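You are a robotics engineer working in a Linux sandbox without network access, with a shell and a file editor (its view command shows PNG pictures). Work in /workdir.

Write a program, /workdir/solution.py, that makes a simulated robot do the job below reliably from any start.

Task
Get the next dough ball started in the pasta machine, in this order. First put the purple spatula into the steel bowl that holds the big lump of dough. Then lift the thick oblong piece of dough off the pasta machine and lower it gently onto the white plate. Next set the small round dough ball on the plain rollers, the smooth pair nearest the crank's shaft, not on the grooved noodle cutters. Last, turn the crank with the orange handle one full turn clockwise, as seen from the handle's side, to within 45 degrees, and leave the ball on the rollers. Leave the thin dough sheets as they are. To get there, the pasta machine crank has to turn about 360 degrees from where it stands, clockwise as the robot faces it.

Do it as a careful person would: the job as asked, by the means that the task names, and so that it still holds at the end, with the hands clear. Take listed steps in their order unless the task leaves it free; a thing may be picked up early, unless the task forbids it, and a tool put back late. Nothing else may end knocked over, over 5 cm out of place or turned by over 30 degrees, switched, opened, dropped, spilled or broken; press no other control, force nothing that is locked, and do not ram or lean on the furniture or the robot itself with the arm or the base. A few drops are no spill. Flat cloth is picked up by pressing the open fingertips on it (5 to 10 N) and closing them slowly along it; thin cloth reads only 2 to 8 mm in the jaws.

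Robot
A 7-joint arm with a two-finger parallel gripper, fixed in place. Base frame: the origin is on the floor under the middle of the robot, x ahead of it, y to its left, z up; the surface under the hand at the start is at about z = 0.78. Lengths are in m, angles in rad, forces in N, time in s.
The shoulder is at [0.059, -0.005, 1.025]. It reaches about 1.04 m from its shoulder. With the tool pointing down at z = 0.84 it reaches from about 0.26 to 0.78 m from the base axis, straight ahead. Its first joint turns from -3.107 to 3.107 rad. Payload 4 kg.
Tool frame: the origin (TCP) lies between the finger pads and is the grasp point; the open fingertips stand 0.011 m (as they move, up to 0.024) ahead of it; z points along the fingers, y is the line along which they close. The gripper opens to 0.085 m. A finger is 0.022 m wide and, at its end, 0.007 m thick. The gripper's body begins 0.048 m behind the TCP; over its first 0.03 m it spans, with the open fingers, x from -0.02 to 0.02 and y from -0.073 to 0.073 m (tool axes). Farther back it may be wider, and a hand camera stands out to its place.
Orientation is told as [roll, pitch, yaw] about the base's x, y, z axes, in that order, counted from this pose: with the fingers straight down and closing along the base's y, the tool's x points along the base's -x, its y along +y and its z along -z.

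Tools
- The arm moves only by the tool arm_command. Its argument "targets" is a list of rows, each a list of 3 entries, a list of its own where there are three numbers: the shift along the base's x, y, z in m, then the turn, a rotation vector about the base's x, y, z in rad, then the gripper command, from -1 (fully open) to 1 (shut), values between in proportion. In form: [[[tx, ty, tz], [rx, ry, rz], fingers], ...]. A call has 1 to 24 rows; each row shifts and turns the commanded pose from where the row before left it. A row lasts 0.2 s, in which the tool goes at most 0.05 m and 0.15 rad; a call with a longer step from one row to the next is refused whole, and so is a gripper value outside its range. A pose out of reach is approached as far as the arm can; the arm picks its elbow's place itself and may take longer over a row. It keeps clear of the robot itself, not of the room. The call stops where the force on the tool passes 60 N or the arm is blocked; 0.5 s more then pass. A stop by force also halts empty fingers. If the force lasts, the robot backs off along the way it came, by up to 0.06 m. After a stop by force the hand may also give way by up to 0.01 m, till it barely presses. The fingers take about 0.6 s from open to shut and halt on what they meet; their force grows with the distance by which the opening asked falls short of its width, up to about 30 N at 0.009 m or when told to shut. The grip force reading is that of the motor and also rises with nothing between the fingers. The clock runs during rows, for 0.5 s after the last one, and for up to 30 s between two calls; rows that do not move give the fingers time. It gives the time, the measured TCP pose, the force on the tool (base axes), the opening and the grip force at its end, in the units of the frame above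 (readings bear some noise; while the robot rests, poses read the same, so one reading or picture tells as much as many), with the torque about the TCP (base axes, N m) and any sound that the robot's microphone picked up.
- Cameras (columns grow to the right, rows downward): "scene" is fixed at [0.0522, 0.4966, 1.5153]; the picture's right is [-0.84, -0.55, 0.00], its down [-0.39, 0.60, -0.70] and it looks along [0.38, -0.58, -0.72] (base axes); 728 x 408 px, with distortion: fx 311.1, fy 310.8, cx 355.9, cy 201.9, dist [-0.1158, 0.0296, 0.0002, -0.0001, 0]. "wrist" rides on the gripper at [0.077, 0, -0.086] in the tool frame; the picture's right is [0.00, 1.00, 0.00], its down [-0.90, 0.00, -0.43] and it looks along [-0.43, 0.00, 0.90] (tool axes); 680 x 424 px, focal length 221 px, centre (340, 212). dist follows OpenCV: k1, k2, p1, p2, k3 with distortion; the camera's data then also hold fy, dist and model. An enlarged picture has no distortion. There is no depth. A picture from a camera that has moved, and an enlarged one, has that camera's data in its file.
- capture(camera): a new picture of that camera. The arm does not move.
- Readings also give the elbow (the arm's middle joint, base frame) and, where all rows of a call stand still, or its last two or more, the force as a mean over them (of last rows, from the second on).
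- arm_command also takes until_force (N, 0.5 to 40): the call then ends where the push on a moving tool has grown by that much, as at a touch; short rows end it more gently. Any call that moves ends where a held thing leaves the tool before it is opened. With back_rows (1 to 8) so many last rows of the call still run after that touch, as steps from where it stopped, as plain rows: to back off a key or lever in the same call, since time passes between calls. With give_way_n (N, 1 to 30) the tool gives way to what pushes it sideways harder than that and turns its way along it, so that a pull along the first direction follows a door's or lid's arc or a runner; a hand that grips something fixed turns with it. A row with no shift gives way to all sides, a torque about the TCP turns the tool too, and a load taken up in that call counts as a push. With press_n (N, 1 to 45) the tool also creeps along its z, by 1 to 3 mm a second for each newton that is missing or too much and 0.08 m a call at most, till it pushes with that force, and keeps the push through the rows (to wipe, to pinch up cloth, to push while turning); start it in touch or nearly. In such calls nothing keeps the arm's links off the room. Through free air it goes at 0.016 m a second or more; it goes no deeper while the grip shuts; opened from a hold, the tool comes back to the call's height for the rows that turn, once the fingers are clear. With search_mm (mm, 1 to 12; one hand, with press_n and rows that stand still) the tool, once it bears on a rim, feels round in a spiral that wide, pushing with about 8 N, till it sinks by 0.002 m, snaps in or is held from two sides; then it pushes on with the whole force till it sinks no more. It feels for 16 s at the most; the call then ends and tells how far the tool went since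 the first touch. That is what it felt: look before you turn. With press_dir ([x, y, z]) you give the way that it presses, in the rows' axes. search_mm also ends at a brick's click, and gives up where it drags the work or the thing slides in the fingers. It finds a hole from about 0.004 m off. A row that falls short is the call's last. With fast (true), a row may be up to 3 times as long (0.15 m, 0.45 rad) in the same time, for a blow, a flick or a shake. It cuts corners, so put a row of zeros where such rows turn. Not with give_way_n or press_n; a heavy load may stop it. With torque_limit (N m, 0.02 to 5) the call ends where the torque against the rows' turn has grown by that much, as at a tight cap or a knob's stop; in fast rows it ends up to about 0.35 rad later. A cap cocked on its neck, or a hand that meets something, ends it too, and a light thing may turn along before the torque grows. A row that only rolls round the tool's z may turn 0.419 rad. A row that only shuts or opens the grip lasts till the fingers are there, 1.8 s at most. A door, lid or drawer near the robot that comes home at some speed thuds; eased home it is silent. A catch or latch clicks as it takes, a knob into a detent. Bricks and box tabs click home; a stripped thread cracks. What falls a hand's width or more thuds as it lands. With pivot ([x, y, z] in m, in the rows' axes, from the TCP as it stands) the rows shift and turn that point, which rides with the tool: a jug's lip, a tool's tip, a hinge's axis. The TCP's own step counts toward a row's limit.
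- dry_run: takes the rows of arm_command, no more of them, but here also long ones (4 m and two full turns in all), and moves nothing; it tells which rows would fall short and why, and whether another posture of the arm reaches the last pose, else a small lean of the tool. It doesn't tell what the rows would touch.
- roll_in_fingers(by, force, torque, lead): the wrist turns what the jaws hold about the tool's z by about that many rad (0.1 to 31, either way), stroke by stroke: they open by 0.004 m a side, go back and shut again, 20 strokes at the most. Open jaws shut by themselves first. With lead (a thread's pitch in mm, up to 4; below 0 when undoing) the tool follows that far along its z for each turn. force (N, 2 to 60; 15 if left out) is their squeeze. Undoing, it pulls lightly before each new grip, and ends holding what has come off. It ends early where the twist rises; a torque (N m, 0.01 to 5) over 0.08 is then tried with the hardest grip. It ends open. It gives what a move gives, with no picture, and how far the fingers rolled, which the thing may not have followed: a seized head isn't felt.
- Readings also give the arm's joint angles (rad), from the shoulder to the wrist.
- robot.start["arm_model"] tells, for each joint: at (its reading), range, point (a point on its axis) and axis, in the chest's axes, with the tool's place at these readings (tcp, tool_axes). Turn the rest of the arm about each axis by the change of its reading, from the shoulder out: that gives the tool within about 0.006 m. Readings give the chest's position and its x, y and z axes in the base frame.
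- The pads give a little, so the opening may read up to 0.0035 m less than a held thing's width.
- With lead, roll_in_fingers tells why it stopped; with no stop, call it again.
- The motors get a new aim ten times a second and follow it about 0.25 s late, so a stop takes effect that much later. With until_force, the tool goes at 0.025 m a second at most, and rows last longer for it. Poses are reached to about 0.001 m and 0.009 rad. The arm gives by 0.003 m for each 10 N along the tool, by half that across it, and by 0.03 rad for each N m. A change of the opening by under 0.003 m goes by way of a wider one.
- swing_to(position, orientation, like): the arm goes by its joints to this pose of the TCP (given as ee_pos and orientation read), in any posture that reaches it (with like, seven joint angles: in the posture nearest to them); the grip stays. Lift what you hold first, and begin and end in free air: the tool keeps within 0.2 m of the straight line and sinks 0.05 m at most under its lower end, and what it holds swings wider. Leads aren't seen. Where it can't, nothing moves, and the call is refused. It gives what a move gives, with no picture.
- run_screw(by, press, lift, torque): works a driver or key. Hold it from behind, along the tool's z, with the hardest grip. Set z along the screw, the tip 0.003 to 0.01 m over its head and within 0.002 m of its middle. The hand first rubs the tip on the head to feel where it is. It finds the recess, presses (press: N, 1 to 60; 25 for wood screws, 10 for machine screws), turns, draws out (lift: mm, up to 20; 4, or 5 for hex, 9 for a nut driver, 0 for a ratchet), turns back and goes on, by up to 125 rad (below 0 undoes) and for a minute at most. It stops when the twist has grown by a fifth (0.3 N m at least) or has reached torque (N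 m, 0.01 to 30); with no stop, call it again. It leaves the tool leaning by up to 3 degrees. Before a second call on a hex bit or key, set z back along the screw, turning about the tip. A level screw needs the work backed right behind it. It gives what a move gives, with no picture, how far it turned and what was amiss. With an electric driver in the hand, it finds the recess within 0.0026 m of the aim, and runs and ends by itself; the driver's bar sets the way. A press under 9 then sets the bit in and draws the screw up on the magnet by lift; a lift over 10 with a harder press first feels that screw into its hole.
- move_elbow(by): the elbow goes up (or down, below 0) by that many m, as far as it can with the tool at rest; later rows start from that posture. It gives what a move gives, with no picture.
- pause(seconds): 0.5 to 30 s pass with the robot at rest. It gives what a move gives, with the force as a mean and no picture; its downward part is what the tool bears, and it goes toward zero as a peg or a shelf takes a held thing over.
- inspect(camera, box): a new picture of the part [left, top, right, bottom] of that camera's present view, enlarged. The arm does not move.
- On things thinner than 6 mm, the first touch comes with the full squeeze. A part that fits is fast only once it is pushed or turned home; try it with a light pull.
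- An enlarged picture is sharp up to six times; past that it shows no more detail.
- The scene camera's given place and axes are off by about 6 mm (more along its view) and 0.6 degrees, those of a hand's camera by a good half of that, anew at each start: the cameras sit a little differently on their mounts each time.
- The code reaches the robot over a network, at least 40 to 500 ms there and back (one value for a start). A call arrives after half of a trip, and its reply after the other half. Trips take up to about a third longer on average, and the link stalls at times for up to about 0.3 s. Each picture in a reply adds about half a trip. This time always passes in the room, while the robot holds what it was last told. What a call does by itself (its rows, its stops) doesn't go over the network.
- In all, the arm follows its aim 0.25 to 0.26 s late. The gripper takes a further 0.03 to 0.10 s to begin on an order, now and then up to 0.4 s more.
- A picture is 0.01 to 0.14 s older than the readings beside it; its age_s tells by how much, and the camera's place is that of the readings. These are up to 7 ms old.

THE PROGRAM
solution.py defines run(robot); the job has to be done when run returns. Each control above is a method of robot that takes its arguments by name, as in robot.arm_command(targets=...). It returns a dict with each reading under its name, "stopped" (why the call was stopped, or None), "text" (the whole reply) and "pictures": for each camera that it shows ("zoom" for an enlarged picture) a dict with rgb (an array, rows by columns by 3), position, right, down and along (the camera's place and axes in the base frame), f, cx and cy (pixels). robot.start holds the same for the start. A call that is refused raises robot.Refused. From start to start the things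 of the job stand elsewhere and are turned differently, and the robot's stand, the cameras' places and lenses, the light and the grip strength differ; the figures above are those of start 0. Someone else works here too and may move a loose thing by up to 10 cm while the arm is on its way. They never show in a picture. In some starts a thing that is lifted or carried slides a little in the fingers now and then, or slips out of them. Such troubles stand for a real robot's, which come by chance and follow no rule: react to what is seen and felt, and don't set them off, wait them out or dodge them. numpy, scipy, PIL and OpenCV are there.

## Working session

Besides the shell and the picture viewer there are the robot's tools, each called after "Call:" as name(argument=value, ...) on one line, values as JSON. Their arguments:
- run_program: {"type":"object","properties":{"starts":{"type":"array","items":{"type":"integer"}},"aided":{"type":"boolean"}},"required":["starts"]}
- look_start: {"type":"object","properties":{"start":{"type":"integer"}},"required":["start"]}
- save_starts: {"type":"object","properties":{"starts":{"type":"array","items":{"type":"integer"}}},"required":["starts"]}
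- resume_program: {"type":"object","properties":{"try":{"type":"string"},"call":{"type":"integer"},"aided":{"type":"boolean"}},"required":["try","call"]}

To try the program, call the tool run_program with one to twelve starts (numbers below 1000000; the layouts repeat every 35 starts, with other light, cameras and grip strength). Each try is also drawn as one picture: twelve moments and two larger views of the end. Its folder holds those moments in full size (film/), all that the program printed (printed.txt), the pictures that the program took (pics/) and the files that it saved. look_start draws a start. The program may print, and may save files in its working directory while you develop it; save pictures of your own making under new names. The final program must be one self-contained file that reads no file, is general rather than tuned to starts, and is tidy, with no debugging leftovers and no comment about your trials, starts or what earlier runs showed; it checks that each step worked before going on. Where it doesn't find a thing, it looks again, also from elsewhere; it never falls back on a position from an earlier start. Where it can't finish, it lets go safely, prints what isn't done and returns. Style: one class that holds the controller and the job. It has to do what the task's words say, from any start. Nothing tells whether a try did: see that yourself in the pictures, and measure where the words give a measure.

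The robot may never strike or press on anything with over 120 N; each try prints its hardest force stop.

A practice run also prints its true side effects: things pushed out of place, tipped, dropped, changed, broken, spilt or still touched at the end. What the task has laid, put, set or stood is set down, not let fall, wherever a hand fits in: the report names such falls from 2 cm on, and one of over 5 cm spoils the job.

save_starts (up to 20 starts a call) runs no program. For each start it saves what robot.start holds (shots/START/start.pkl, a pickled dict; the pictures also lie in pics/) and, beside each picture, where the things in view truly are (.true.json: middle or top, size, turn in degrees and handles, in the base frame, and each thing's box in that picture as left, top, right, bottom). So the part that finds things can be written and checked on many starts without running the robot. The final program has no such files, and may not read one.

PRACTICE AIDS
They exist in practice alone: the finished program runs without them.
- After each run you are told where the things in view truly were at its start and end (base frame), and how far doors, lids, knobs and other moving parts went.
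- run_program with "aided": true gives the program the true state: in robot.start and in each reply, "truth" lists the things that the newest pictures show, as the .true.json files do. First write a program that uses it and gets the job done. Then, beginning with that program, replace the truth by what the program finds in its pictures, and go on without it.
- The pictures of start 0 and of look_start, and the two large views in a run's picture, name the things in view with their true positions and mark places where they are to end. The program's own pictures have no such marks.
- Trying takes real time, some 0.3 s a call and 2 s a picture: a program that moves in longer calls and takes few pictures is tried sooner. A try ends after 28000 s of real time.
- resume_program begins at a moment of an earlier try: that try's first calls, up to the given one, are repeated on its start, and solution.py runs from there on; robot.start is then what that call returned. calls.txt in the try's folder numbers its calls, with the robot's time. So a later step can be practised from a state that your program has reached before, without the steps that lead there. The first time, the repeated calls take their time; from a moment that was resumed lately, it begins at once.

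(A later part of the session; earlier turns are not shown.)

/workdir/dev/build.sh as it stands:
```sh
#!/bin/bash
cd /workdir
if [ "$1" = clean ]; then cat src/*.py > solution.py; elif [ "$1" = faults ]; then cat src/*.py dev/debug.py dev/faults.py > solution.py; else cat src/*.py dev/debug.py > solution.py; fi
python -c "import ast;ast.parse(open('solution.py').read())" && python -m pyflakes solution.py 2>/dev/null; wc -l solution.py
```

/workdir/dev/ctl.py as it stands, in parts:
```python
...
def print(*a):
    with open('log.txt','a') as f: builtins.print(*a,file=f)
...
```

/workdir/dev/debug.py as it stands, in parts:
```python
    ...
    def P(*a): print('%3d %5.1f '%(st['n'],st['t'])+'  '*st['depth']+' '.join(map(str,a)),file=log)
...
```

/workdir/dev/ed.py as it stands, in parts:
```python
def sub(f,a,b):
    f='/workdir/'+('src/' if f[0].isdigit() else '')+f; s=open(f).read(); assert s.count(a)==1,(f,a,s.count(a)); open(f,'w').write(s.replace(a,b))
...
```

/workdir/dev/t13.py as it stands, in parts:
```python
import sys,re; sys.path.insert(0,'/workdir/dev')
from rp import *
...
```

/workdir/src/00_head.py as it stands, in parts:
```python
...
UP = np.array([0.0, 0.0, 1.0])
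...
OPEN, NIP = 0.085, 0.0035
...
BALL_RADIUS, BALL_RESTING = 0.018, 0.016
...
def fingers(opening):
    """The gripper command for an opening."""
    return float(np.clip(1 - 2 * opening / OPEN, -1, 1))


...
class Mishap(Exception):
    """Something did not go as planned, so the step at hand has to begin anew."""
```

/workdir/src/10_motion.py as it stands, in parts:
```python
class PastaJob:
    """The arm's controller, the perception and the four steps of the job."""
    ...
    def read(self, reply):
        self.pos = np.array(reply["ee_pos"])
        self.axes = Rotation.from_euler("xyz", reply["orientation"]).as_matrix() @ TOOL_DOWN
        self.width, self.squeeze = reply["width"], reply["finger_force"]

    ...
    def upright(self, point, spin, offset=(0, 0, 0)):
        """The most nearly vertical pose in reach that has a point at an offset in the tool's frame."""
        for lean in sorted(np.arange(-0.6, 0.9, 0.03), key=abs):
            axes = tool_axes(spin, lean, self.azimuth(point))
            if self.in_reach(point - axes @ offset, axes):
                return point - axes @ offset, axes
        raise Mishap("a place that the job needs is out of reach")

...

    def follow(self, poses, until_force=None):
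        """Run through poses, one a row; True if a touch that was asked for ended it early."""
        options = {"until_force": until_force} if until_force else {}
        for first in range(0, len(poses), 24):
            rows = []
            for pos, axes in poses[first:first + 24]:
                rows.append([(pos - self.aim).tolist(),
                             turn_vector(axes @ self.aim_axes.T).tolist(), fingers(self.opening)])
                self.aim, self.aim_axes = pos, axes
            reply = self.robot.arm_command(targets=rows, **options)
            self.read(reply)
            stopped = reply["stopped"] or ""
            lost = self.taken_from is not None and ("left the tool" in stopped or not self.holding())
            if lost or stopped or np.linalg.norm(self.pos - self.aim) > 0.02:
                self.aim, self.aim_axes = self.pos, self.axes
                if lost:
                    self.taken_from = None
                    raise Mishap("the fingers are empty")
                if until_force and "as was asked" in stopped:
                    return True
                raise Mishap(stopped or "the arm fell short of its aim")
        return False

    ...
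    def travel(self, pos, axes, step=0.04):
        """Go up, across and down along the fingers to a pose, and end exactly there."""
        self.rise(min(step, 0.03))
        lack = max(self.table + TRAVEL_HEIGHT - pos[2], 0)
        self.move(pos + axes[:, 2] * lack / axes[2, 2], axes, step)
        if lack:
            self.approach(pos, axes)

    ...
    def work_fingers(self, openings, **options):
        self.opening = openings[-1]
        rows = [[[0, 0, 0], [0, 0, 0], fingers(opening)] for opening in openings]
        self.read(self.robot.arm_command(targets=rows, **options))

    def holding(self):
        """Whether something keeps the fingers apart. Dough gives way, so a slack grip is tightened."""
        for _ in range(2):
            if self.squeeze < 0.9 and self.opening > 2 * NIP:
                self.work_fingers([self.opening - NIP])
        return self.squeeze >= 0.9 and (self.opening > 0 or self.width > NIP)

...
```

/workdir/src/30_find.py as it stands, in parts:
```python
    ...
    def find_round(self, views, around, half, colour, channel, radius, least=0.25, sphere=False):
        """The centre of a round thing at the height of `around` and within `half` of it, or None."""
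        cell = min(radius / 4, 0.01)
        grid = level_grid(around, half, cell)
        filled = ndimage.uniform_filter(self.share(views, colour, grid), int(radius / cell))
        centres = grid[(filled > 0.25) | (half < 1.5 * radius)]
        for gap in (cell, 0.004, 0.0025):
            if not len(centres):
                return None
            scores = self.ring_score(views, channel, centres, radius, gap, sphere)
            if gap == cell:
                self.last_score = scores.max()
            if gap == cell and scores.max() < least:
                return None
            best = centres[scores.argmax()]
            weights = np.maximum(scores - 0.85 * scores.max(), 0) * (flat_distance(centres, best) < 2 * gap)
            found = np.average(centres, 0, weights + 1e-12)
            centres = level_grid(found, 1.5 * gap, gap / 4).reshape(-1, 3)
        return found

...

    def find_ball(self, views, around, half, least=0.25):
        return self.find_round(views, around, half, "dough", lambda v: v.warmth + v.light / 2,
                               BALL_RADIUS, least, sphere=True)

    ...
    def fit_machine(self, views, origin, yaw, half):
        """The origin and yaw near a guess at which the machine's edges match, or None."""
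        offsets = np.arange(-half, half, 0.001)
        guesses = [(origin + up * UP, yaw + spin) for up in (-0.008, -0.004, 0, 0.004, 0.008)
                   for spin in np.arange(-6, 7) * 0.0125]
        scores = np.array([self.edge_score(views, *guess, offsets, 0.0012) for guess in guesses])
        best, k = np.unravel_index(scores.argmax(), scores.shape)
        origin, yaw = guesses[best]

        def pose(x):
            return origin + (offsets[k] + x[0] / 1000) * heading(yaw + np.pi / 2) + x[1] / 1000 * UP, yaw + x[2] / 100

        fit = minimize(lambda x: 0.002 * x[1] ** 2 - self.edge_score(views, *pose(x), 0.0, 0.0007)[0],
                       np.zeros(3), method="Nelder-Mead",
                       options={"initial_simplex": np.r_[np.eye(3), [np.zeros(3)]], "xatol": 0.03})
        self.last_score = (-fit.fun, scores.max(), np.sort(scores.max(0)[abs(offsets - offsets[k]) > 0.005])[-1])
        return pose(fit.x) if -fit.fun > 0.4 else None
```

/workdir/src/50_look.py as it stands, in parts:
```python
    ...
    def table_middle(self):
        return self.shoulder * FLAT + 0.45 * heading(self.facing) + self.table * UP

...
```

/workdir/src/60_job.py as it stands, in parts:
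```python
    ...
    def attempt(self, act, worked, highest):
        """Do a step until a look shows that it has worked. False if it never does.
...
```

```bash
cd /workdir && cat src/40_plan.py src/50_look.py
```

```text
    # ---- Planning ----

    def lump_heights(self, views):
        """A map of the heights in the bowl, from the level at which the views' textures agree."""
        grid = level_grid(self.bowl * FLAT + self.table * UP, 0.116, 0.002)
        radii = flat_distance(grid, self.bowl)
        wall = np.interp(radii, *BOWL_WALL)
        textures = []
        for view in views:
            size = view.focal[0] / np.linalg.norm(self.bowl - view.pos) / 1000
            grey = np.float32(view.grey)
            texture = cv2.GaussianBlur(grey, (0, 0), 0.8 * size) - cv2.GaussianBlur(grey, (0, 0), 4 * size)
            texture /= np.sqrt(cv2.GaussianBlur(texture ** 2, (0, 0), 4 * size) + 0.5)
            textures.append(texture * ~ndimage.binary_dilation(self.coloured(view, "purple"), iterations=4))
        levels, agreement = np.arange(0, 0.125, 0.002), []
        for level in levels:
            points = grid + level * UP
            seen = [self.seen(v, points) * self.sample(v, t, points) for v, t in zip(views, textures)]
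            agreement.append(ndimage.gaussian_filter(sum(a * b for a, b in itertools.combinations(seen, 2)), 2.5))
        heights = ndimage.median_filter(levels[np.argmax(agreement, 0)], 7)
        lump = ndimage.gaussian_filter(self.share(views, "dough", grid + heights[..., None] * UP), 2) > 0.5
        lump = ndimage.binary_opening(lump & (radii < 0.102), iterations=4)
        hull = cv2.convexHull(np.argwhere(lump)[:, ::-1].astype(np.int32)) if lump.any() else None
        if hull is None:
            raise Mishap("no lump of dough is seen in the bowl")
        return np.maximum(wall, heights * cv2.fillConvexPoly(np.zeros(lump.shape, np.uint8), hull, 1))

    @staticmethod
    def spatula_rests(heights):
        """Ways for the spatula to lie in the bowl, about the bowl's foot; deep ones cost least."""
        blade = [(s, t) for s in np.arange(-0.122, -0.04, 0.01) for t in (-0.027, -0.013, 0, 0.013, 0.027)]
        stem = [(s, t) for s in np.arange(-0.04, 0.134, 0.005) for t in (-0.009, 0.009)]
        s, t = np.array([(-0.133, -0.015), (-0.133, 0.015)] + blade + stem).T
        way, aside, out, pitch = (a.reshape(-1, 1) for a in np.meshgrid(
            np.arange(0, 2 * np.pi, np.pi / 16), np.arange(-0.07, 0.071, 0.01),
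            np.arange(0.015, 0.07, 0.01), np.arange(0.05, 0.5, 0.075)))
        along, across = heading(way), heading(way + np.pi / 2)
        points = (out + s * np.cos(pitch))[..., None] * along + (aside + t)[..., None] * across
        radii = np.linalg.norm(points, axis=-1)
        cells = (points[..., :2].transpose(2, 0, 1) + 0.116) / 0.002
        floor = np.maximum(ndimage.map_coordinates(heights, cells, order=1), np.interp(radii, *BOWL_WALL))
        level = (floor - s * np.sin(pitch)).max(1, keepdims=True) + SPATULA_THICKNESS / 2
        cost = level - 0.018 * np.sin(pitch) + 0.6 * np.maximum(np.hypot(out, aside) - 0.062, 0)
        return SimpleNamespace(middles=out * along[:, 0] + aside * across[:, 0] + level * UP,
                               alongs=along[:, 0] * np.cos(pitch) + UP * np.sin(pitch),
                               costs=cost[:, 0] + (radii[:, s < -0.04].max(1) > 0.111))

    def spatula_rest(self, ahead):
        """The best place for the spatula in the bowl: its middle and the way to its handle's end.

        The hand, whose camera is `ahead` (1) or behind (-1) on that way, must reach the place,
        and the handle must leave room over the plate and the ball.
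        """
        middles, alongs = self.bowl * FLAT + self.table * UP + self.rests.middles, self.rests.alongs
        spins = abs(wrap(bearing(ahead * alongs.T) - self.azimuth(self.bowl)))
        costs = self.rests.costs + (spins > SPIN_RANGE - 0.1)
        ends = middles + alongs * SPATULA_LENGTH / 2
        if self.plate is not None:
            costs += 0.3 * np.maximum(0.14 - flat_distance(ends, self.plate), 0)
        if self.ball is not None:
            way_in = self.ball - 0.07 * heading(self.azimuth(self.ball))
            costs += 0.3 * np.maximum(0.14 - flat_distance(ends, way_in), 0)
        for best in np.argsort(costs)[:2000]:
            if self.in_reach(middles[best] + 0.09 * UP, self.spatula_axes(alongs[best], ahead)):
                return middles[best], alongs[best]
        raise Mishap("the bowl is out of reach")

    @staticmethod
    def spatula_axes(along, ahead):
        """Tool axes for a grip across the spatula's handle from above."""
        across = unit(np.cross(-UP, ahead * along))
        return np.c_[ahead * along, across, np.cross(ahead * along, across)]

    def obstacles(self):
        """Points on the things that stand high enough to be in the hand's way."""
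        circle = heading(np.linspace(0, 2 * np.pi, 48))
        points = [np.zeros((1, 3))]
        if self.bowl is not None:
            points += [self.bowl + 0.126 * circle, self.bowl + 0.118 * circle - 0.04 * UP,
                       self.bowl + 0.05 * circle + 0.015 * UP]
        if self.plate is not None:
            points.append(self.plate + PLATE_RADIUS * circle - 0.01 * UP)
        if self.spatula is not None and self.spatula[0][2] > self.table + 0.04:
            points.append(self.spatula[0] + np.linspace(-0.5, 0.5, 20)[:, None] * SPATULA_LENGTH * self.spatula[1])
        if self.origin is not None:
            body = np.meshgrid(np.linspace(-0.09, 0.09, 10), np.linspace(-0.1, 0.05, 8), (-0.06, -0.02, 0.02))
            crank = np.linspace(SHAFT + (-0.1, 0, 0), self.handle + (0.045, 0, 0), 8)
            grip = self.handle + np.linspace((-0.04, 0.01, 0.01), (0.04, 0.01, 0.01), 5)
            points.append(self.on_machine(np.r_[np.stack(body, -1).reshape(-1, 3), crank, grip]))
        return np.concatenate(points)

    def roomiest(self, poses, back, enough=0.02):
        """The first of some poses that leaves the hand room, coming from `back` along the fingers."""
        obstacles, best, most = self.obstacles(), None, -np.inf
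        for pos, axes in poses:
            if self.in_reach(pos, axes) and self.in_reach(pos - back * axes[:, 2], axes):
                centres = pos + (HAND_SPHERES[:, :3] - np.array([0, 0.03, 0.06])[:, None, None] * UP) @ axes.T
                room = (np.linalg.norm(centres[..., None, :] - obstacles, axis=-1).min(-1) - HAND_SPHERES[:, 3]).min()
                if room > most:
                    best, most = (pos, axes), room
                if room > enough:
                    break
        if best is None:
            raise Mishap("a place that the job needs is out of reach")
        return best

    def on_machine(self, local):
        return self.origin + np.asarray(local) @ self.frame.T

    # ---- Looking ----

    def tour(self, facing):
        """Hand camera pictures of the table from five poses about a direction."""
        pictures = []
        self.rise()
        for side, out, height, spin, lean in ((0, 0.42, 0.35, 0, 0.25), (-0.3, 0.45, 0.35, 1.3, 0.1),
                                              (0.15, 0.5, 0.32, 0, 0.6), (0.5, 0.47, 0.35, -1.3, 0.1),
                                              (0.25, 0.33, 0.34, -0.2, -0.05)):
            way = facing + side
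            pos = self.shoulder * FLAT + out * heading(way) + (self.table + height) * UP
            go = self.move if pictures or self.origin is not None else self.swing
            go(pos, tool_axes(way + spin, lean, way))
            pictures.append(self.photo())
        return pictures

    def look_at(self, point, radius, distance, sides=(-0.05, 0.05), spin=None):
        """Close-ups of a place from above, from poses side by side."""
        views = []
        spin = self.azimuth(point) if spin is None else spin
        for side in sorted(sides, key=lambda s: flat_distance(point - s * heading(spin - np.pi / 2), self.aim)):
            self.travel(*self.upright(point, spin, (0.055 if radius < 0.2 else 0.01, side, distance)))
            views.append(self.close_up(point, radius))
        return views

    def table_middle(self):
        return self.shoulder * FLAT + 0.45 * heading(self.facing) + self.table * UP

    def search(self, name, find):
        """Look for a thing all over the table, turning further each time."""
        for side in (0, 0.4, -0.4):
            found = find([self.view(picture) for picture in self.tour(self.facing + side)])
            if found is not None:
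                return found
        raise Mishap(f"the {name} is nowhere to be seen")

    def survey(self):
        """Calibrate the hand camera and get a first idea of where everything is."""
        start = self.robot.start["pictures"]
        grid = level_grid(self.shoulder * FLAT + self.table * UP, 0.9, 0.01)
        views = [self.view(start["wrist"]), self.view(start["scene"], on_hand=False)]
        purple = ndimage.gaussian_filter(self.share(views, "purple", grid), 3)
        if purple.max() > 0.1:
            self.facing = self.azimuth(grid[np.unravel_index(purple.argmax(), purple.shape)]) + 0.1
        pictures = [start["wrist"]] + self.tour(self.facing)
        self.calibrate(pictures)
        views = [self.view(picture) for picture in pictures]
        self.spatula = self.find_spatula(views)
        self.plate = self.find_plate(views, self.table_middle(), 0.6)
        self.bowl = self.find_bowl(views, self.table_middle(), 0.6)
        self.ball = self.find_ball(views, self.table_middle() + BALL_RESTING * UP, 0.6)
        self.locate_machine(self.find_handle(views) or self.search("crank's handle", self.find_handle))

    def locate_machine(self, handle):
        """Fit the machine's frame to its edges, starting from the crank's handle."""
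        views = self.look_at(handle.middle, 0.07, 0.16, spin=self.facing)
        handle = self.find_handle(views) or handle
        yaw = bearing(handle.along * np.sign(handle.along @ heading(self.facing)))
        guess = (handle.middle + HANDLE_BACK * heading(yaw)) * FLAT + (self.table + ROLLER_HEIGHT) * UP
        guess -= 0.04 * heading(yaw + np.pi / 2)
        for radius, distance, half in ((0.17, 0.17, 0.12), (0.09, 0.13, 0.02)):
            views = self.look_at(guess, radius, distance, (-0.06, 0), yaw)
            fit = self.fit_machine(views, guess, yaw, half)
            if fit is None:
                raise Mishap("the pasta machine is not recognised")
            guess, yaw = fit
        self.frame = turn(yaw * UP)
        self.origin = guess + self.frame[:, 0] * (HANDLE_BACK - (guess - handle.middle) @ self.frame[:, 0])
        self.handle = (handle.middle - self.origin) @ self.frame
        if abs(np.linalg.norm((self.handle - SHAFT)[1:]) - CRANK_RADIUS) > 0.012:
            self.origin = None
            raise Mishap("the crank's handle does not fit the pasta machine")
        self.table = self.origin[2] - ROLLER_HEIGHT

    def locate_spatula(self):
        """Find the spatula from right above it; gives the views."""
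        for _ in range(4):
            middle, along = self.spatula or self.search("spatula", self.find_spatula)
            views = self.look_at(middle, 0.25, 0.26, spin=bearing(self.outward(along, middle)))
            self.spatula = self.find_spatula(views)
            if self.spatula is not None and np.linalg.norm(self.spatula[0] - middle) < 0.04:
                return views
        raise Mishap("the spatula is not made out")

    def locate_bowl(self):
        """Find the bowl from close by; gives three views between which it has stood still."""
        for _ in range(4):
            if self.bowl is None:
                self.bowl = self.search("bowl", lambda views: self.find_bowl(views, self.table_middle(), 0.6))
            expected = self.bowl
            views = self.look_at(expected - 0.02 * UP, 0.14, 0.17, (-0.06, 0, 0.06))
            first, last = (self.find_bowl([view], expected, 0.13) for view in (views[0], views[-1]))
            self.bowl = last
            if first is None or last is None:
                continue
            if flat_distance(last, first) < 0.015 and flat_distance(last, expected) < 0.03:
                self.bowl = (first + last) / 2
                return views
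        raise Mishap("the bowl is not made out")

    def locate_plate(self):
        for _ in range(2):
            if self.plate is None:
                self.plate = self.search("plate", lambda views: self.find_plate(views, self.table_middle(), 0.6))
            views = self.look_at(self.plate, 0.22, 0.22, (0,))
            self.plate = self.find_plate(views, self.plate, 0.13)
            if self.plate is not None:
                return views
        raise Mishap("the plate is not made out")

    def find_stray_ball(self, views):
        """The ball wherever it has come to lie: as a patch of its own, or on the thin sheets."""
        for patch in self.find_oblongs(views, "dough", (2 * BALL_RADIUS,) * 2, 0.025):
            ball = self.find_ball(views, patch.middle, 0.015, 0.4)
            if ball is not None:
                return ball
        return self.find_ball(views, self.table_middle() + BALL_RESTING * UP, 0.6, 0.5)

    def locate_ball(self):
        """Find the ball from close by: where it was, else where it left the hand, else anywhere."""
        def near_hand():
            return self.find_stray_ball(self.look_at(self.freed_at * FLAT + self.table * UP, 0.25, 0.24))

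        for guess in (lambda: self.ball, near_hand, lambda: self.search("ball", self.find_stray_ball)):
            place = guess()
            if place is not None:
                self.ball = self.find_ball(self.look_at(place, 0.14, 0.22, (-0.04, 0.04)), place, 0.12, 0.5)
                if self.ball is not None:
                    return self.ball
        raise Mishap("the ball is not made out")

    def piece_on_guide(self, views):
        """How far along the rollers the piece's middle is, if it leans on the guide sheet."""
        along = np.arange(-0.09, 0.09, 0.001)
        lines = [[(x, y, 0.0087 - 0.84 * y) for x in along] for y in (-0.026, -0.016, -0.006)]
        labels, count = ndimage.label(self.share(views, "dough", self.on_machine(lines)).mean(0) > 0.6)
        runs = [along[labels == label] for label in range(1, count + 1)]
        run = max(runs, key=len, default=[])
        return run.mean() if 55 < len(run) < 100 else None

    def locate_piece(self):
        """The piece's middle and long direction where it has come to lie; steel may mirror or hide it."""
        piece = self.find_piece(self.look_at(self.freed_at * FLAT + self.table * UP, 0.25, 0.24))
        piece = piece or self.search("oblong piece", self.find_piece)
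        views = self.look_at(piece.middle, 0.11, 0.16, (-0.04, 0.04), bearing(self.frame[:, 0]))
        middle = (self.find_piece(views) or piece).middle
        if middle[2] < self.table + 0.08:
            middle = middle * FLAT + (self.table + 0.01) * UP
        grid = level_grid(middle, 0.07, 0.002)
        labels, _ = ndimage.label(ndimage.binary_closing(self.share(views, "dough", grid) > 0.75))
        near = labels[(labels > 0) & (flat_distance(grid, middle) < 0.02)]
        points = grid[labels == np.bincount(near).argmax()] if len(near) else []
        if not 0.0008 < len(points) * 0.002 ** 2 < 0.008:
            raise Mishap("the oblong piece is not made out")
        return points.mean(0), np.linalg.eigh(np.cov(points.T))[1][:, 2]

    def read_crank(self):
        """Look at the crank's handle and bring the count of its turn up to date."""
        for distance in (0.2, 0.26):
            views = self.look_at(self.on_machine(SHAFT + (-HANDLE_BACK, 0.02, 0)), 0.15, distance,
                                 (-0.06, 0.02), bearing(self.frame[:, 0]))
            handle = self.find_handle(views)
            if handle is not None:
                _, y, z = (handle.middle - self.origin) @ self.frame - SHAFT
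                _, y0, z0 = self.handle - SHAFT
                self.turned += wrap(np.arctan2(z, y) - np.arctan2(z0, y0) - self.turned)
                return
        raise Mishap("the crank's handle is not made out")
```

```bash
cd /workdir && cat src/60_job.py; cat dev/debug.py dev/faults.py dev/ed.py
```

```text
    # ---- The spatula ----

    def grasp_spatula(self):
        """Grip the spatula's handle near its middle; where there is no room for that, drag it clear.

        Gives the camera's side (1 toward the handle's end) and the middle in the tool's frame.
        """
        views = self.locate_spatula()
        middle, along = self.spatula
        lying = middle[2] < self.table + 0.015
        if lying:
            middle, along = middle * FLAT + (self.table + SPATULA_THICKNESS / 2) * UP, unit(along * FLAT)
        spine = middle + np.linspace(-0.11, 0.12, 24)[:, None] * along
        square = self.spatula_axes(self.outward(along, middle), 1)
        pads = np.array([(x, y, 0) for x in (-0.01, 0.01) for y in (-0.022, 0.022)]) @ square.T

        def over_dough(point):
            return self.share(views, "dough", point + pads).max() > 0.5

        near = sorted((middle + out * along for out in (0.007, 0.025)), key=over_dough)
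        far = [middle + out * along for out in (0.06, 0.09, 0.115)]
        options = [square @ turn((roll, pitch, 0)) @ turn(spin * UP) for roll in (0, 0.25, -0.25, 0.45, -0.45)
                   for pitch in (0, 0.3, -0.3) for spin in (0, np.pi)]
        depth = tip_ahead(0.036) - SPATULA_THICKNESS / 2
        pos, axes = self.roomiest([(spot - depth * axes[:, 2], axes) for axes in options
                                   for spot in near + far], 0.1, 0.012)

        self.opening = 0.036
        self.travel(pos - 0.04 * axes[:, 2], axes)
        view = self.look()
        purple = self.sample(view, view.redness - np.maximum(view.warmth, 0), spine) > 0.05
        if purple[self.seen(view, spine)].mean() < 0.8:
            raise Mishap("the spatula has been moved")
        self.approach(pos - 0.008 * axes[:, 2], axes)
        if self.shift(0.014 * axes[:, 2], 0.001, until_force=3):
            self.shift(-(0.003 if over_dough(pos + depth * axes[:, 2]) else 0.001) * axes[:, 2])
        self.take(0.0)
        if not 0.01 < self.width < 0.026:
            raise Mishap("the fingers did not get the spatula's handle")
        held = (middle - self.pos) @ axes

        if lying and (abs(held[0]) > 0.04 or axes[2, 2] > -0.99):
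            things = self.obstacles()
            way = max(heading(np.arange(16) * np.pi / 8),
                      key=lambda way: flat_distance(spine[:, None] + 0.08 * way, things).min())
            self.shift(0.004 * UP)
            self.shift(0.08 * way, 0.005, until_force=4)
            self.lower(0.01, 2)
            return self.release(0.036)
        self.shift(0.04 * UP, 0.01)
        if lying and all(self.dough_touches_spatula(view) for view in views):
            self.shake_off_dough()
        return np.sign(axes[:, 0] @ along), held

    def dough_touches_spatula(self, view):
        purple = ndimage.binary_opening(self.coloured(view, "purple"), iterations=2)
        return (ndimage.binary_dilation(purple, iterations=4) & self.coloured(view, "dough")).sum() > 50

    def shake_off_dough(self):
        """Jiggle the spatula upward, so that a sheet which clings to it slides off and stays put."""
        self.follow([(self.aim + (0.0004 * row + 0.025 * (row % 2)) * UP, self.aim_axes)
                     for row in range(1, 97)])

    def bowl_stays(self, tolerance):
        return self.ring_stays(self.bowl, BOWL_RADIUS, lambda view: view.warmth, tolerance)

    def move_spatula(self):
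        views = self.locate_bowl()
        self.rests = self.rests or self.spatula_rests(self.lump_heights(views))
        hold = self.grasp_spatula() or self.grasp_spatula()
        if hold is None:
            raise Mishap("there is no room to grip the spatula")
        ahead, held = hold
        for _ in range(3):
            rest, slope = self.spatula_rest(ahead)
            axes = self.spatula_axes(slope, ahead)
            pos = rest - axes @ held
            self.travel(pos + 0.09 * UP, axes, 0.03)
            if self.bowl_stays(0.012):
                self.move(pos + 0.045 * UP, step=0.015)
                if self.lower(0.07, 2.5) and self.bowl_stays(0.02):
                    break
            self.locate_bowl()
        else:
            raise Mishap("the bowl does not stay in its place")
        if self.pos[2] > pos[2] + 0.015:
            self.lower(self.pos[2] - pos[2] - 0.005, 5)
        if self.pos[2] > pos[2] + 0.03:
            self.rests = None
            raise Mishap("the spatula finds no rest in the bowl")
        self.spatula = rest, slope
        self.release(0.032)

    def spatula_in_bowl(self):
        """Whether, seen from above, most of the spatula lies within the bowl's rim."""
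        views = self.look_at(self.bowl, 0.26, 0.26)
        self.spatula = self.find_spatula(views) or self.spatula
        self.bowl = self.find_bowl(views, self.bowl, 0.13)
        if self.bowl is None:
            self.locate_bowl()
            views = self.look_at(self.bowl, 0.26, 0.26)
        grid = level_grid(self.bowl, 0.26, 0.002)
        radii = flat_distance(grid, self.bowl)[self.share(views, "purple", grid) > 0.25]
        return (radii < BOWL_RADIUS).sum() * 0.002 ** 2 > 0.003 and np.median(radii) < 0.1

    # ---- The oblong piece ----

    def pinch_piece_on_guide(self, along):
        """Pinch the piece that leans on the guide sheet, with the hand tilted to match."""
        axes = turn(-0.384 * self.frame[:, 0]) @ tool_axes(bearing(self.frame[:, 0]))
        tips = self.on_machine((along, -0.02, GUIDE_EDGE[1] + GUIDE_SLOPE * (-0.02 - GUIDE_EDGE[0]) + 0.0055))
        self.opening = 0.044
        self.travel(tips - (tip_ahead(self.opening) + 0.04) * axes[:, 2], axes)
        self.shift(0.04 * axes[:, 2], 0.008)
        self.grip(0.036)
        self.shift(0.008 * axes[:, 2], 0.001, until_force=3)
        self.take(NIP)
        self.shift(self.frame @ (0.003, -0.005, 0.012), 0.003)
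        self.shift(0.04 * UP, 0.01)

    def pinch_loose_piece(self):
        """Press the fingertips on the piece wherever it lies and pinch it up, each try another way round."""
        middle, along = self.locate_piece()
        sides = bearing(along) + np.roll([0.5, 0, 0.25, 0.75], -self.pinches) * np.pi
        self.pinches += 1
        options = [tool_axes(side + flip) @ turn((0, pitch, 0))
                   for pitch in (0, 0.2, -0.2, 0.4, -0.4, 0.55, -0.55) for side in sides for flip in (0, np.pi)]
        self.opening = 0.046
        pos, axes = self.roomiest([(middle - tip_ahead(self.opening) * axes[:, 2], axes)
                                   for axes in options], 0.1, 0.01)
        self.travel(pos - 0.03 * axes[:, 2], axes)
        self.shift(0.046 * axes[:, 2], 0.002, until_force=3)
        self.work_fingers(np.linspace(self.opening, NIP, 9), press_n=6)
        self.aim = self.pos
        self.take(NIP)
        self.shift(-0.04 * axes[:, 2], 0.008)

    def move_piece(self):
        self.locate_plate()
        views = self.look_at(self.origin, 0.1, 0.13, (-0.06, 0), bearing(self.frame[:, 0]))
        along = self.piece_on_guide(views)
        if along is None:
            self.pinch_loose_piece()
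        else:
            self.pinch_piece_on_guide(along)
        if (self.pos - self.origin) @ self.frame[:, 1] < 0.15:
            for over_table in ((-0.005, 0.06, 0.09), (-0.03, 0.24, 0.09)):
                self.travel(*self.upright(self.on_machine(over_table), bearing(self.frame[:, 0])), 0.03)

        for _ in range(3):
            way = self.azimuth(self.plate)
            tips = self.plate * FLAT + (self.table + PLATE_FLOOR) * UP
            options = [tool_axes(way + spin, lean, way) for lean in (0, -0.1, 0.1, -0.2, 0.2, -0.3)
                       for spin in (0, 0.6, -0.6, 1.2, -1.2)]
            pos, axes = self.roomiest([(tips - tip_ahead(0.01) * axes[:, 2], axes) for axes in options], 0)
            self.travel(pos + 0.16 * UP, axes, 0.03)
            if self.plate_stays():
                self.approach(pos + 0.04 * UP, axes)
                if self.lower(0.06, 2) and self.plate_stays():
                    return self.release(0.05)
            self.locate_plate()
        raise Mishap("the oblong piece finds no rest on the plate")

    def plate_stays(self):
        return self.ring_stays(self.plate, PLATE_RADIUS, lambda view: view.light, 0.015)

    def piece_on_plate(self):
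        views = self.locate_plate()
        grid = level_grid(self.plate - 0.005 * UP, 0.1, 0.002)
        radii = flat_distance(grid, self.plate)[self.share(views, "dough", grid) > 0.5]
        return (radii < 0.08).sum() * 0.002 ** 2 > 0.001 and np.median(radii) < 0.06

    # ---- The ball ----

    def ball_grip(self, ball):
        """A pose with the ball between the fingers; on the machine they close along the rollers."""
        if ball[2] > self.table + 0.08:
            return self.upright(ball, bearing(self.outward(self.frame[:, 1], ball)), (0, 0, BALL_DEPTH))
        options = [tool_axes(self.azimuth(ball) + side, lean, self.azimuth(ball) + side)
                   for lean in np.arange(0, 0.8, 0.05) for side in sorted(np.arange(-1.5, 1.6, 0.25), key=abs)]
        return self.roomiest([(ball - BALL_DEPTH * axes[:, 2], axes) for axes in options], 0.12)

    def move_ball(self):
        pos, axes = self.ball_grip(self.locate_ball())
        self.opening = 0.06
        self.travel(pos - 0.06 * axes[:, 2], axes)
        ball = self.find_ball([self.close_up(self.ball, 0.05)], self.ball, 0.02)
        if ball is None or flat_distance(ball, self.ball) > 0.01:
            raise Mishap("the ball has been moved")
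        self.shift((ball - self.ball) / 2 + 0.03 * axes[:, 2], 0.01)
        if self.shift(0.03 * axes[:, 2], 0.004, until_force=3):
            self.shift(-0.003 * axes[:, 2])
        self.ball = None
        self.take(0.027)
        self.shift(-0.03 * axes[:, 2], 0.008)
        self.rise(0.02)

        seat = self.on_machine(BALL_SEAT)
        self.travel(*self.ball_grip(seat + 0.025 * UP), 0.03)
        if not self.lower(0.035, 1.5):
            raise Mishap("the rollers are not felt under the ball")
        self.ball = seat
        self.release(0.05)

    def ball_on_rollers(self):
        seat = self.on_machine(BALL_SEAT)
        views = self.look_at(seat, 0.09, 0.13, (-0.03, 0.03), bearing(self.frame[:, 0]))
        ball = self.find_ball(views, seat, 0.08)
        if ball is None:
            return False
        self.ball = ball
        along, across, _ = abs((ball - seat) @ self.frame)
        return along < 0.055 and across < 0.016

    # ---- The crank ----

    def crank_pose(self, turned, tilt):
        """The hand on the handle at a turn of the crank, tilted about the handle."""
        shaft, side = self.frame[:, 0], self.frame[:, 1]
        grip = SHAFT + turn((turned, 0, 0)) @ (self.handle - SHAFT) - (0.008, 0, 0)
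        return self.on_machine(grip), turn(tilt * shaft) @ turn(-0.2 * side) @ tool_axes(bearing(shaft))

    def turn_crank(self):
        """Turn the crank in strokes; the hand turns with the handle and takes a new grip for each."""
        self.read_crank()
        strokes = int(np.ceil(abs(2 * np.pi - self.turned) / 0.8))
        ends = np.linspace(self.turned, 2 * np.pi, strokes + 1)
        tilt = None
        self.opening = 0.05
        for begin, end in zip(ends, ends[1:]):
            aside = (self.crank_pose(end, 0)[0] - self.origin) @ self.frame[:, 1]
            first = min(np.arcsin((aside + 0.09) / HAND_LENGTH), (end - begin) / 2) - (end - begin)
            if tilt is None:
                pos, axes = self.crank_pose(begin, first)
                self.travel(pos - 0.05 * axes[:, 2], axes)
                if self.shift(0.05 * axes[:, 2], 0.005, until_force=8):
                    raise Mishap("the fingers met something at the crank's handle")
            else:
                self.follow([self.crank_pose(begin, t) for t in np.linspace(tilt, first, 8)[1:]])
            self.grip(0.0)
            if not 0.015 < self.width < 0.03:
                raise Mishap("the fingers did not get the crank's handle")
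            self.follow([self.crank_pose(begin + t, first + t) for t in np.linspace(0, end - begin, 11)[1:]])
            self.turned, tilt = end, first + end - begin
            self.grip(0.045)
        self.release(0.05)

    def crank_turned(self):
        self.read_crank()
        return abs(self.turned - 2 * np.pi) < 0.25

    # ---- The job ----

    def attempt(self, act, worked, highest):
        """Do a step until a look shows that it has worked. False if it never does.

        A thing that left the hand above the height `highest` is taken up and set down again.
        """
        for tries_left in reversed(range(TRIES)):
            self.guarded(act)
            if self.guarded(worked) and (self.freed_at[2] < self.table + highest or tries_left < 2):
                return True
        return False

    def guarded(self, action):
        try:
            return action()
        except Mishap as mishap:
            print(f"Starting over: {mishap}.")
            self.recover()
            return False

    def work(self):
        steps = [("find the pasta machine", self.survey, lambda: self.origin is not None, np.inf),
                 ("put the spatula into the bowl", self.move_spatula, self.spatula_in_bowl, 0.15),
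                 ("lay the oblong piece on the plate", self.move_piece, self.piece_on_plate, 0.06),
                 ("set the ball on the plain rollers", self.move_ball, self.ball_on_rollers, 0.165),
                 ("turn the crank", self.turn_crank, self.crank_turned, np.inf),
                 ("leave the ball on the rollers", self.keep_ball, self.ball_on_rollers, np.inf)]
        try:
            while steps and self.attempt(*steps[0][1:]):
                steps.pop(0)
            self.travel(*self.upright(self.table_middle() + 0.3 * UP, self.facing))
        except (Mishap, self.robot.Refused) as trouble:
            print(f"Stopping: {trouble}.")
        print("Not done: " + "; ".join(step[0] for step in steps) + "." if steps else "The job is done.")

    def keep_ball(self):
        if not self.ball_on_rollers():
            self.move_ball()


def run(robot):
    PastaJob(robot).work()


# ---- development logging ----
import pickle as _pickle, time as _time
_plain_run = run
HOMES={0:(0.365,-0.09,1.176),1:(0.235,-0.294,1.16),3:(0.424,-0.178,1.108),4:(0.2,-0.318,1.177),6:(0.419,-0.19,1.114),7:(0.256,-0.276,1.171),8:(0.258,-0.274,1.149),11:(0.415,-0.09,1.134),12:(0.349,0.141,1.192),14:(0.517,0.168,1.094),17:(0.376,-0.012,1.168),18:(0.404,-0.22,1.097),19:(0.222,-0.303,1.153)}
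FAULTS={}
def inject(where,at,P):
    '''practice only: open the fingers once during a carry, to test the recovery'''
    import inspect
    f=PastaJob.travel; done=[]; ats=at if isinstance(at,list) else [at]
    def g(self,pos,axes,step=0.04):
        fr=inspect.currentframe().f_back
        while fr.f_code.co_name=='g': fr=fr.f_back
        at=ats[min(len(done),len(ats)-1)]
        if len(done)<len(ats) and fr.f_code.co_name==where and self.taken_from is not None and (at!='plate' or flat_distance(pos,self.plate)<0.1):
            done.append(1); self.rise()
            if where=='move_piece': self.move(*self.upright(self.aim,bearing(self.frame[:,0]))); self.pinches=0
            if at=='plate': self.move(self.plate*FLAT+self.aim[2]*UP+(0.085,-0.02,0),None,step)
            elif isinstance(at,tuple): self.move(self.on_machine(at+(0,))*FLAT+self.aim[2]*UP,None,step)
            else: self.move(self.aim+at*(pos-self.aim)*FLAT,axes if at>0.5 else None,step)
            P('INJECT',where,at)
            o,t=self.opening,self.taken_from; self.taken_from=None; self.grip(0.06); self.grip(o); self.taken_from=t; self.grip(o)
        return f(self,pos,axes,step)
    PastaJob.travel=g
def run(robot):
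    log=open('log.txt','w',buffering=1); T={}; st={'n':0,'t':0,'depth':0,'job':SimpleNamespace(taken_from=None)}
    np.set_printoptions(suppress=True,precision=4,linewidth=200)
    def P(*a): print('%3d %5.1f '%(st['n'],st['t'])+'  '*st['depth']+' '.join(map(str,a)),file=log)
    def truth(r):
        for t in r.get('truth') or []:
            if t['name'] not in ('purple spatula','floury dough bowl','flattened dough piece','side plate','dough ball','pasta machine crank'): continue
            k='centre' if 'centre' in t else 'top'; o=T.get(t['name'])
            if o is None or np.linalg.norm(np.array(o[k])-t[k])>0.003 or abs(o.get('now',0)-t.get('now',0))>3:
                P('   TRUE',t['name'],t[k],t.get('yaw',''),t.get('tilt',''),t.get('now','')); T[t['name']]=t
    class R:
        def __getattr__(s,n):
            f=getattr(robot,n)
            if n in('start','Refused'): return f
            def g(**k):
                r=f(**k); st['n']+=1; st['t']=r.get('clock',st['t'])
                if 'ee_pos' in r and (r.get('stopped') or np.linalg.norm(r['contact_force'])>4 or r.get('sound') or 'heard' in r['text']):
                    P('   CALL',n,k.get('until_force',''),np.round(r['ee_pos'],4),'F',r['contact_force'],'w',r['width'],(r.get('stopped') or '')[-70:],r.get('sound',''))
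                if n=='arm_command' and st['job'].taken_from is not None: P('   HOLD',r['width'],r['finger_force'])
                st['last']=r; truth(r)
                if n in('capture','inspect'):
                    p=dict(r['pictures']['wrist' if n=='capture' and k.get('camera')=='wrist' else 'zoom' if n=='inspect' else 'scene']); J=st['job']
                    p['rgb']=cv2.imencode('.png',p['rgb'])[1]
                    _pickle.dump(dict(p=p,truth=dict(T),**{a:getattr(J,a,None) for a in('mount_error','cast','table','width','pos','axes','origin','frame','handle','bowl','plate','ball','spatula','piece','facing')}),open('v%03d.pkl'%st['n'],'wb'))
                return r
            return g
    def short(v):
        if isinstance(v,np.ndarray): return str(v) if v.size<5 else f'<{v.shape}>'
        if isinstance(v,(tuple,list)): return '('+' '.join(short(x) for x in v[:3])+')'
        if isinstance(v,SimpleNamespace): return f'{v.middle} {v.along} {v.misfit:.3f}' if hasattr(v,'misfit') else 'view'
        return '%.4f'%v if isinstance(v,float) else str(v)
    def hook(name,enter):
        f=getattr(PastaJob,name)
        def g(self,*a,**k):
            st['job']=self
            if enter: P('>',name); st['depth']+=1
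            try: r=f(self,*a,**k)
            except Exception as e:
                if enter: st['depth']-=1
                P('!',name,repr(e)[:200]); raise
            if enter: st['depth']-=1
            x=''
            if name in('find_plate','find_bowl','find_ball','fit_machine'): x=np.round(getattr(self,'last_score',0),2)
            if name=='calibrate': x=(self.mount_error*1000,round(self.table,4),round(self.cast,2))
            if name in('take','release'): x=(self.pos,self.width,st['last'].get('finger_force'),st['last'].get('joint angles'))
            if name=='holds_dough': x=(self.width,self.squeeze)
            if name=='read_crank': x=np.degrees(self.turned).round(1)
            if name=='locate_machine': x=(self.origin,np.degrees(bearing(self.frame[:,0])).round(2),self.handle)
            if name=='roomiest': x=np.round([spin_and_tilt(r[1])[0],np.linalg.norm(spin_and_tilt(r[1])[1])],2)
            if r is not None or not enter or len(str(x)): P('=',name,short(r),str(x).replace('array','').replace('np.float64',''))
            return r
        setattr(PastaJob,name,g)
    for n in dir(PastaJob):
        if n!='locate_piece' and n.startswith(('locate_','move_','pinch_','grasp_')) or n in('survey','search','recover','turn_crank','read_crank','spatula_in_bowl','piece_on_plate','ball_on_rollers','crank_turned'): hook(n,True)
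        elif n in('find_spatula','find_plate','find_bowl','find_ball','find_handle','find_piece','locate_piece','find_stray_ball','fit_machine','calibrate','take','release','holds_dough','piece_on_guide','ring_stays','spatula_rest','roomiest'): hook(n,False)
    truth(robot.start)
    for s,faults in FAULTS.items():
        if np.linalg.norm(np.array(robot.start['ee_pos'])-HOMES[s])<0.002:
            for where,frac in faults: inject(where,frac,P)
    _plain_run(R())

FAULTS={0:[('move_ball',[0.02,0.85])],3:[('move_ball',[0.3])],4:[('move_ball',[0.45])],7:[('move_ball',[0.62])],11:[('move_ball',[0.75,0.55])],14:[('move_ball',[0.92,1.0])]}
TRIES=5
PastaJob.move_spatula=lambda self:None
PastaJob.spatula_in_bowl=lambda self:setattr(self,'freed_at',np.zeros(3)) or True
PastaJob.turn_crank=lambda self:None
PastaJob.crank_turned=lambda self:True
_s=PastaJob.survey
def survey(self):
    for o in (0.0035,0.0005,0.02,0.001,0.02,0.0):
        self.grip(o); self.grip(o); print(o,self.width,self.squeeze,end='; ')
    self.grip(OPEN); _s(self)
PastaJob.survey=survey
def sub(f,a,b):
    f='/workdir/'+('src/' if f[0].isdigit() else '')+f; s=open(f).read(); assert s.count(a)==1,(f,a,s.count(a)); open(f,'w').write(s.replace(a,b))
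def block(f,start,end,new):
    f='/workdir/'+('src/' if f[0].isdigit() else '')+f; s=open(f).read(); a=s.index(start); b=s.index(end,a+1) if end else len(s); open(f,'w').write(s[:a]+new+s[b:])
```

```bash
cd /workdir && cat > /tmp/e1.py <<'EOF'
import sys; sys.path.insert(0,'/workdir/dev')
from ed import *
sub('10_motion.py','return self.squeeze >= 0.9 and (self.opening > 0 or self.width > NIP)','return self.squeeze >= 0.9 and self.width > 0.001')
sub('50_look.py','return self.find_ball(views, self.table_middle() + BALL_RESTING * UP, 0.6, 0.5)','return self.find_ball(views, self.table_middle() + BALL_RESTING * UP, 0.6)')
sub('50_look.py','place, 0.12, 0.5)','place, 0.12)')
sub('30_find.py','def find_ball(self, views, around, half, least=0.25):','def find_ball(self, views, around, half, least=0.45):')
sub('60_job.py','self.ball, 0.02)\n','self.ball, 0.02, 0.17)\n')
sub('60_job.py','ball = self.find_ball(views, seat, 0.08)','ball = self.find_ball(views, seat, 0.08, 0.38)')
EOF
python /tmp/e1.py; grep -h "find_ball" runs/01[3-9]*/log.txt runs/02*/log.txt | awk '{print $NF}' | sort -n | uniq -c | head -80; ls runs | tail -50
```

```text
      1 0.07
      1 0.13
      2 0.14
      1 0.15
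      1 0.17
      1 0.22
      2 0.23
      4 0.24
      1 0.27
      2 0.3
      1 0.31
      8 0.32
      1 0.33
      2 0.34
      3 0.36
      1 0.37
      3 0.38
      2 0.4
      3 0.41
      4 0.46
      1 0.48
      2 0.5
      4 0.51
      6 0.52
      2 0.53
      3 0.54
      1 0.55
      2 0.57
      1 0.58
      3 0.6
      8 0.61
      7 0.62
     14 0.63
      8 0.64
      5 0.65
      5 0.66
      8 0.67
      5 0.68
      9 0.69
     31 0.7
     30 0.71
     11 0.72
     18 0.73
     11 0.74
      6 0.75
      2 0.76
      8 0.77
012_start11
012_start2
012_start3
012_start4
012_start5
012_start6
012_start7
013_start5
014_start5
015_start12
015_start13
015_start14
015_start15
015_start16
015_start17
015_start18
015_start19
015_start40
016_start12
016_start13
016_start14
016_start16
016_start17
016_start2
016_start3
016_start7
017_start7
018_start0
018_start1
018_start3
018_start4
018_start6
018_start7
018_start8
019_start0
019_start3
019_start6
019_start7
020_start0
020_start11
020_start14
020_start3
020_start4
020_start7
021_start0
021_start11
021_start14
021_start3
021_start4
021_start7
```

```bash
cd /workdir && cat > /tmp/e2.py <<'EOF'
import sys; sys.path.insert(0,'/workdir/dev')
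from ed import *
sub('30_find.py','''            if gap == cell:
                self.last_score = scores.max()
''','')
sub('30_find.py','''        self.last_score = (-fit.fun, scores.max(), np.sort(scores.max(0)[abs(offsets - offsets[k]) > 0.005])[-1])
''','')
sub('10_motion.py','''    def follow(self, poses, until_force=None):''','''    def command(self, rows, **options):
        """Send rows to the arm; gives the reason for which it stopped early, if any."""
        try:
            reply = self.robot.arm_command(targets=rows, **options)
        except self.robot.Refused as refusal:
            self.aim, self.aim_axes = self.pos, self.axes
            raise Mishap(f"a move was refused ({refusal})") from refusal
        self.read(reply)
        return reply["stopped"] or ""

    def follow(self, poses, until_force=None):''')
sub('10_motion.py','''            reply = self.robot.arm_command(targets=rows, **options)
            self.read(reply)
            stopped = reply["stopped"] or ""
''','''            stopped = self.command(rows, **options)
''')
sub('10_motion.py','''        rows = [[[0, 0, 0], [0, 0, 0], fingers(opening)] for opening in openings]
        self.read(self.robot.arm_command(targets=rows, **options))
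''','''        self.command([[[0, 0, 0], [0, 0, 0], fingers(opening)] for opening in openings], **options)
''')
sub('60_job.py','''        try:
            return action()
        except Mishap as mishap:
            print(f"Starting over: {mishap}.")
''','''        """Run an action; after any trouble, let go safely and get clear."""
        try:
            return action()
        except Exception as trouble:
            print(f"Starting over: {trouble}.")
''')
sub('60_job.py','''        try:
            while steps and self.attempt(*steps[0][1:]):
                steps.pop(0)
            self.travel(*self.upright(self.table_middle() + 0.3 * UP, self.facing))
        except (Mishap, self.robot.Refused) as trouble:
            print(f"Stopping: {trouble}.")
''','''        while steps and self.attempt(*steps[0][1:]):
            steps.pop(0)
        with suppress(Mishap):
            self.travel(*self.upright(self.table_middle() + 0.3 * UP, self.facing))
''')
sub('dev/debug.py','''    for n in dir(PastaJob):
''','''    _rs=PastaJob.ring_score
    def rs(self,views,channel,centres,radius,gap,sphere):
        r=_rs(self,views,channel,centres,radius,gap,sphere)
        if gap==min(radius/4,0.01): self.last_score=r.max()
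        return r
    PastaJob.ring_score=rs
    _es=PastaJob.edge_score
    def es(self,*a):
        r=_es(self,*a); self.last_score=r.max(); return r
    PastaJob.edge_score=es
    for n in dir(PastaJob):
''')
sub('dev/debug.py',"P('!',name,repr(e)[:200]); raise","P('!',name,repr(e)[:200],'' if isinstance(e,Mishap) else __import__('traceback').format_exc()); raise")
EOF
python /tmp/e2.py; cat > dev/faults.py <<'EOF'

FAULTS={0:[('move_piece',[(0.0,-0.06)])],3:[('move_piece',[(0.0,0.13)])],4:[('move_piece',['plate'])],7:[('move_piece',[(-0.12,0.1)])],11:[('move_piece',[(0.0,0.02)])],14:[('move_piece',[0.5])]}
PastaJob.move_spatula=lambda self:None
PastaJob.spatula_in_bowl=lambda self:setattr(self,'freed_at',np.zeros(3)) or True
PastaJob.turn_crank=lambda self:None
PastaJob.crank_turned=lambda self:True
EOF
dev/build.sh; awk 'length>110' src/*.py | wc -l; awk 'length>100' src/*.py | wc -l
```

```text
1298 solution.py
8
66
```

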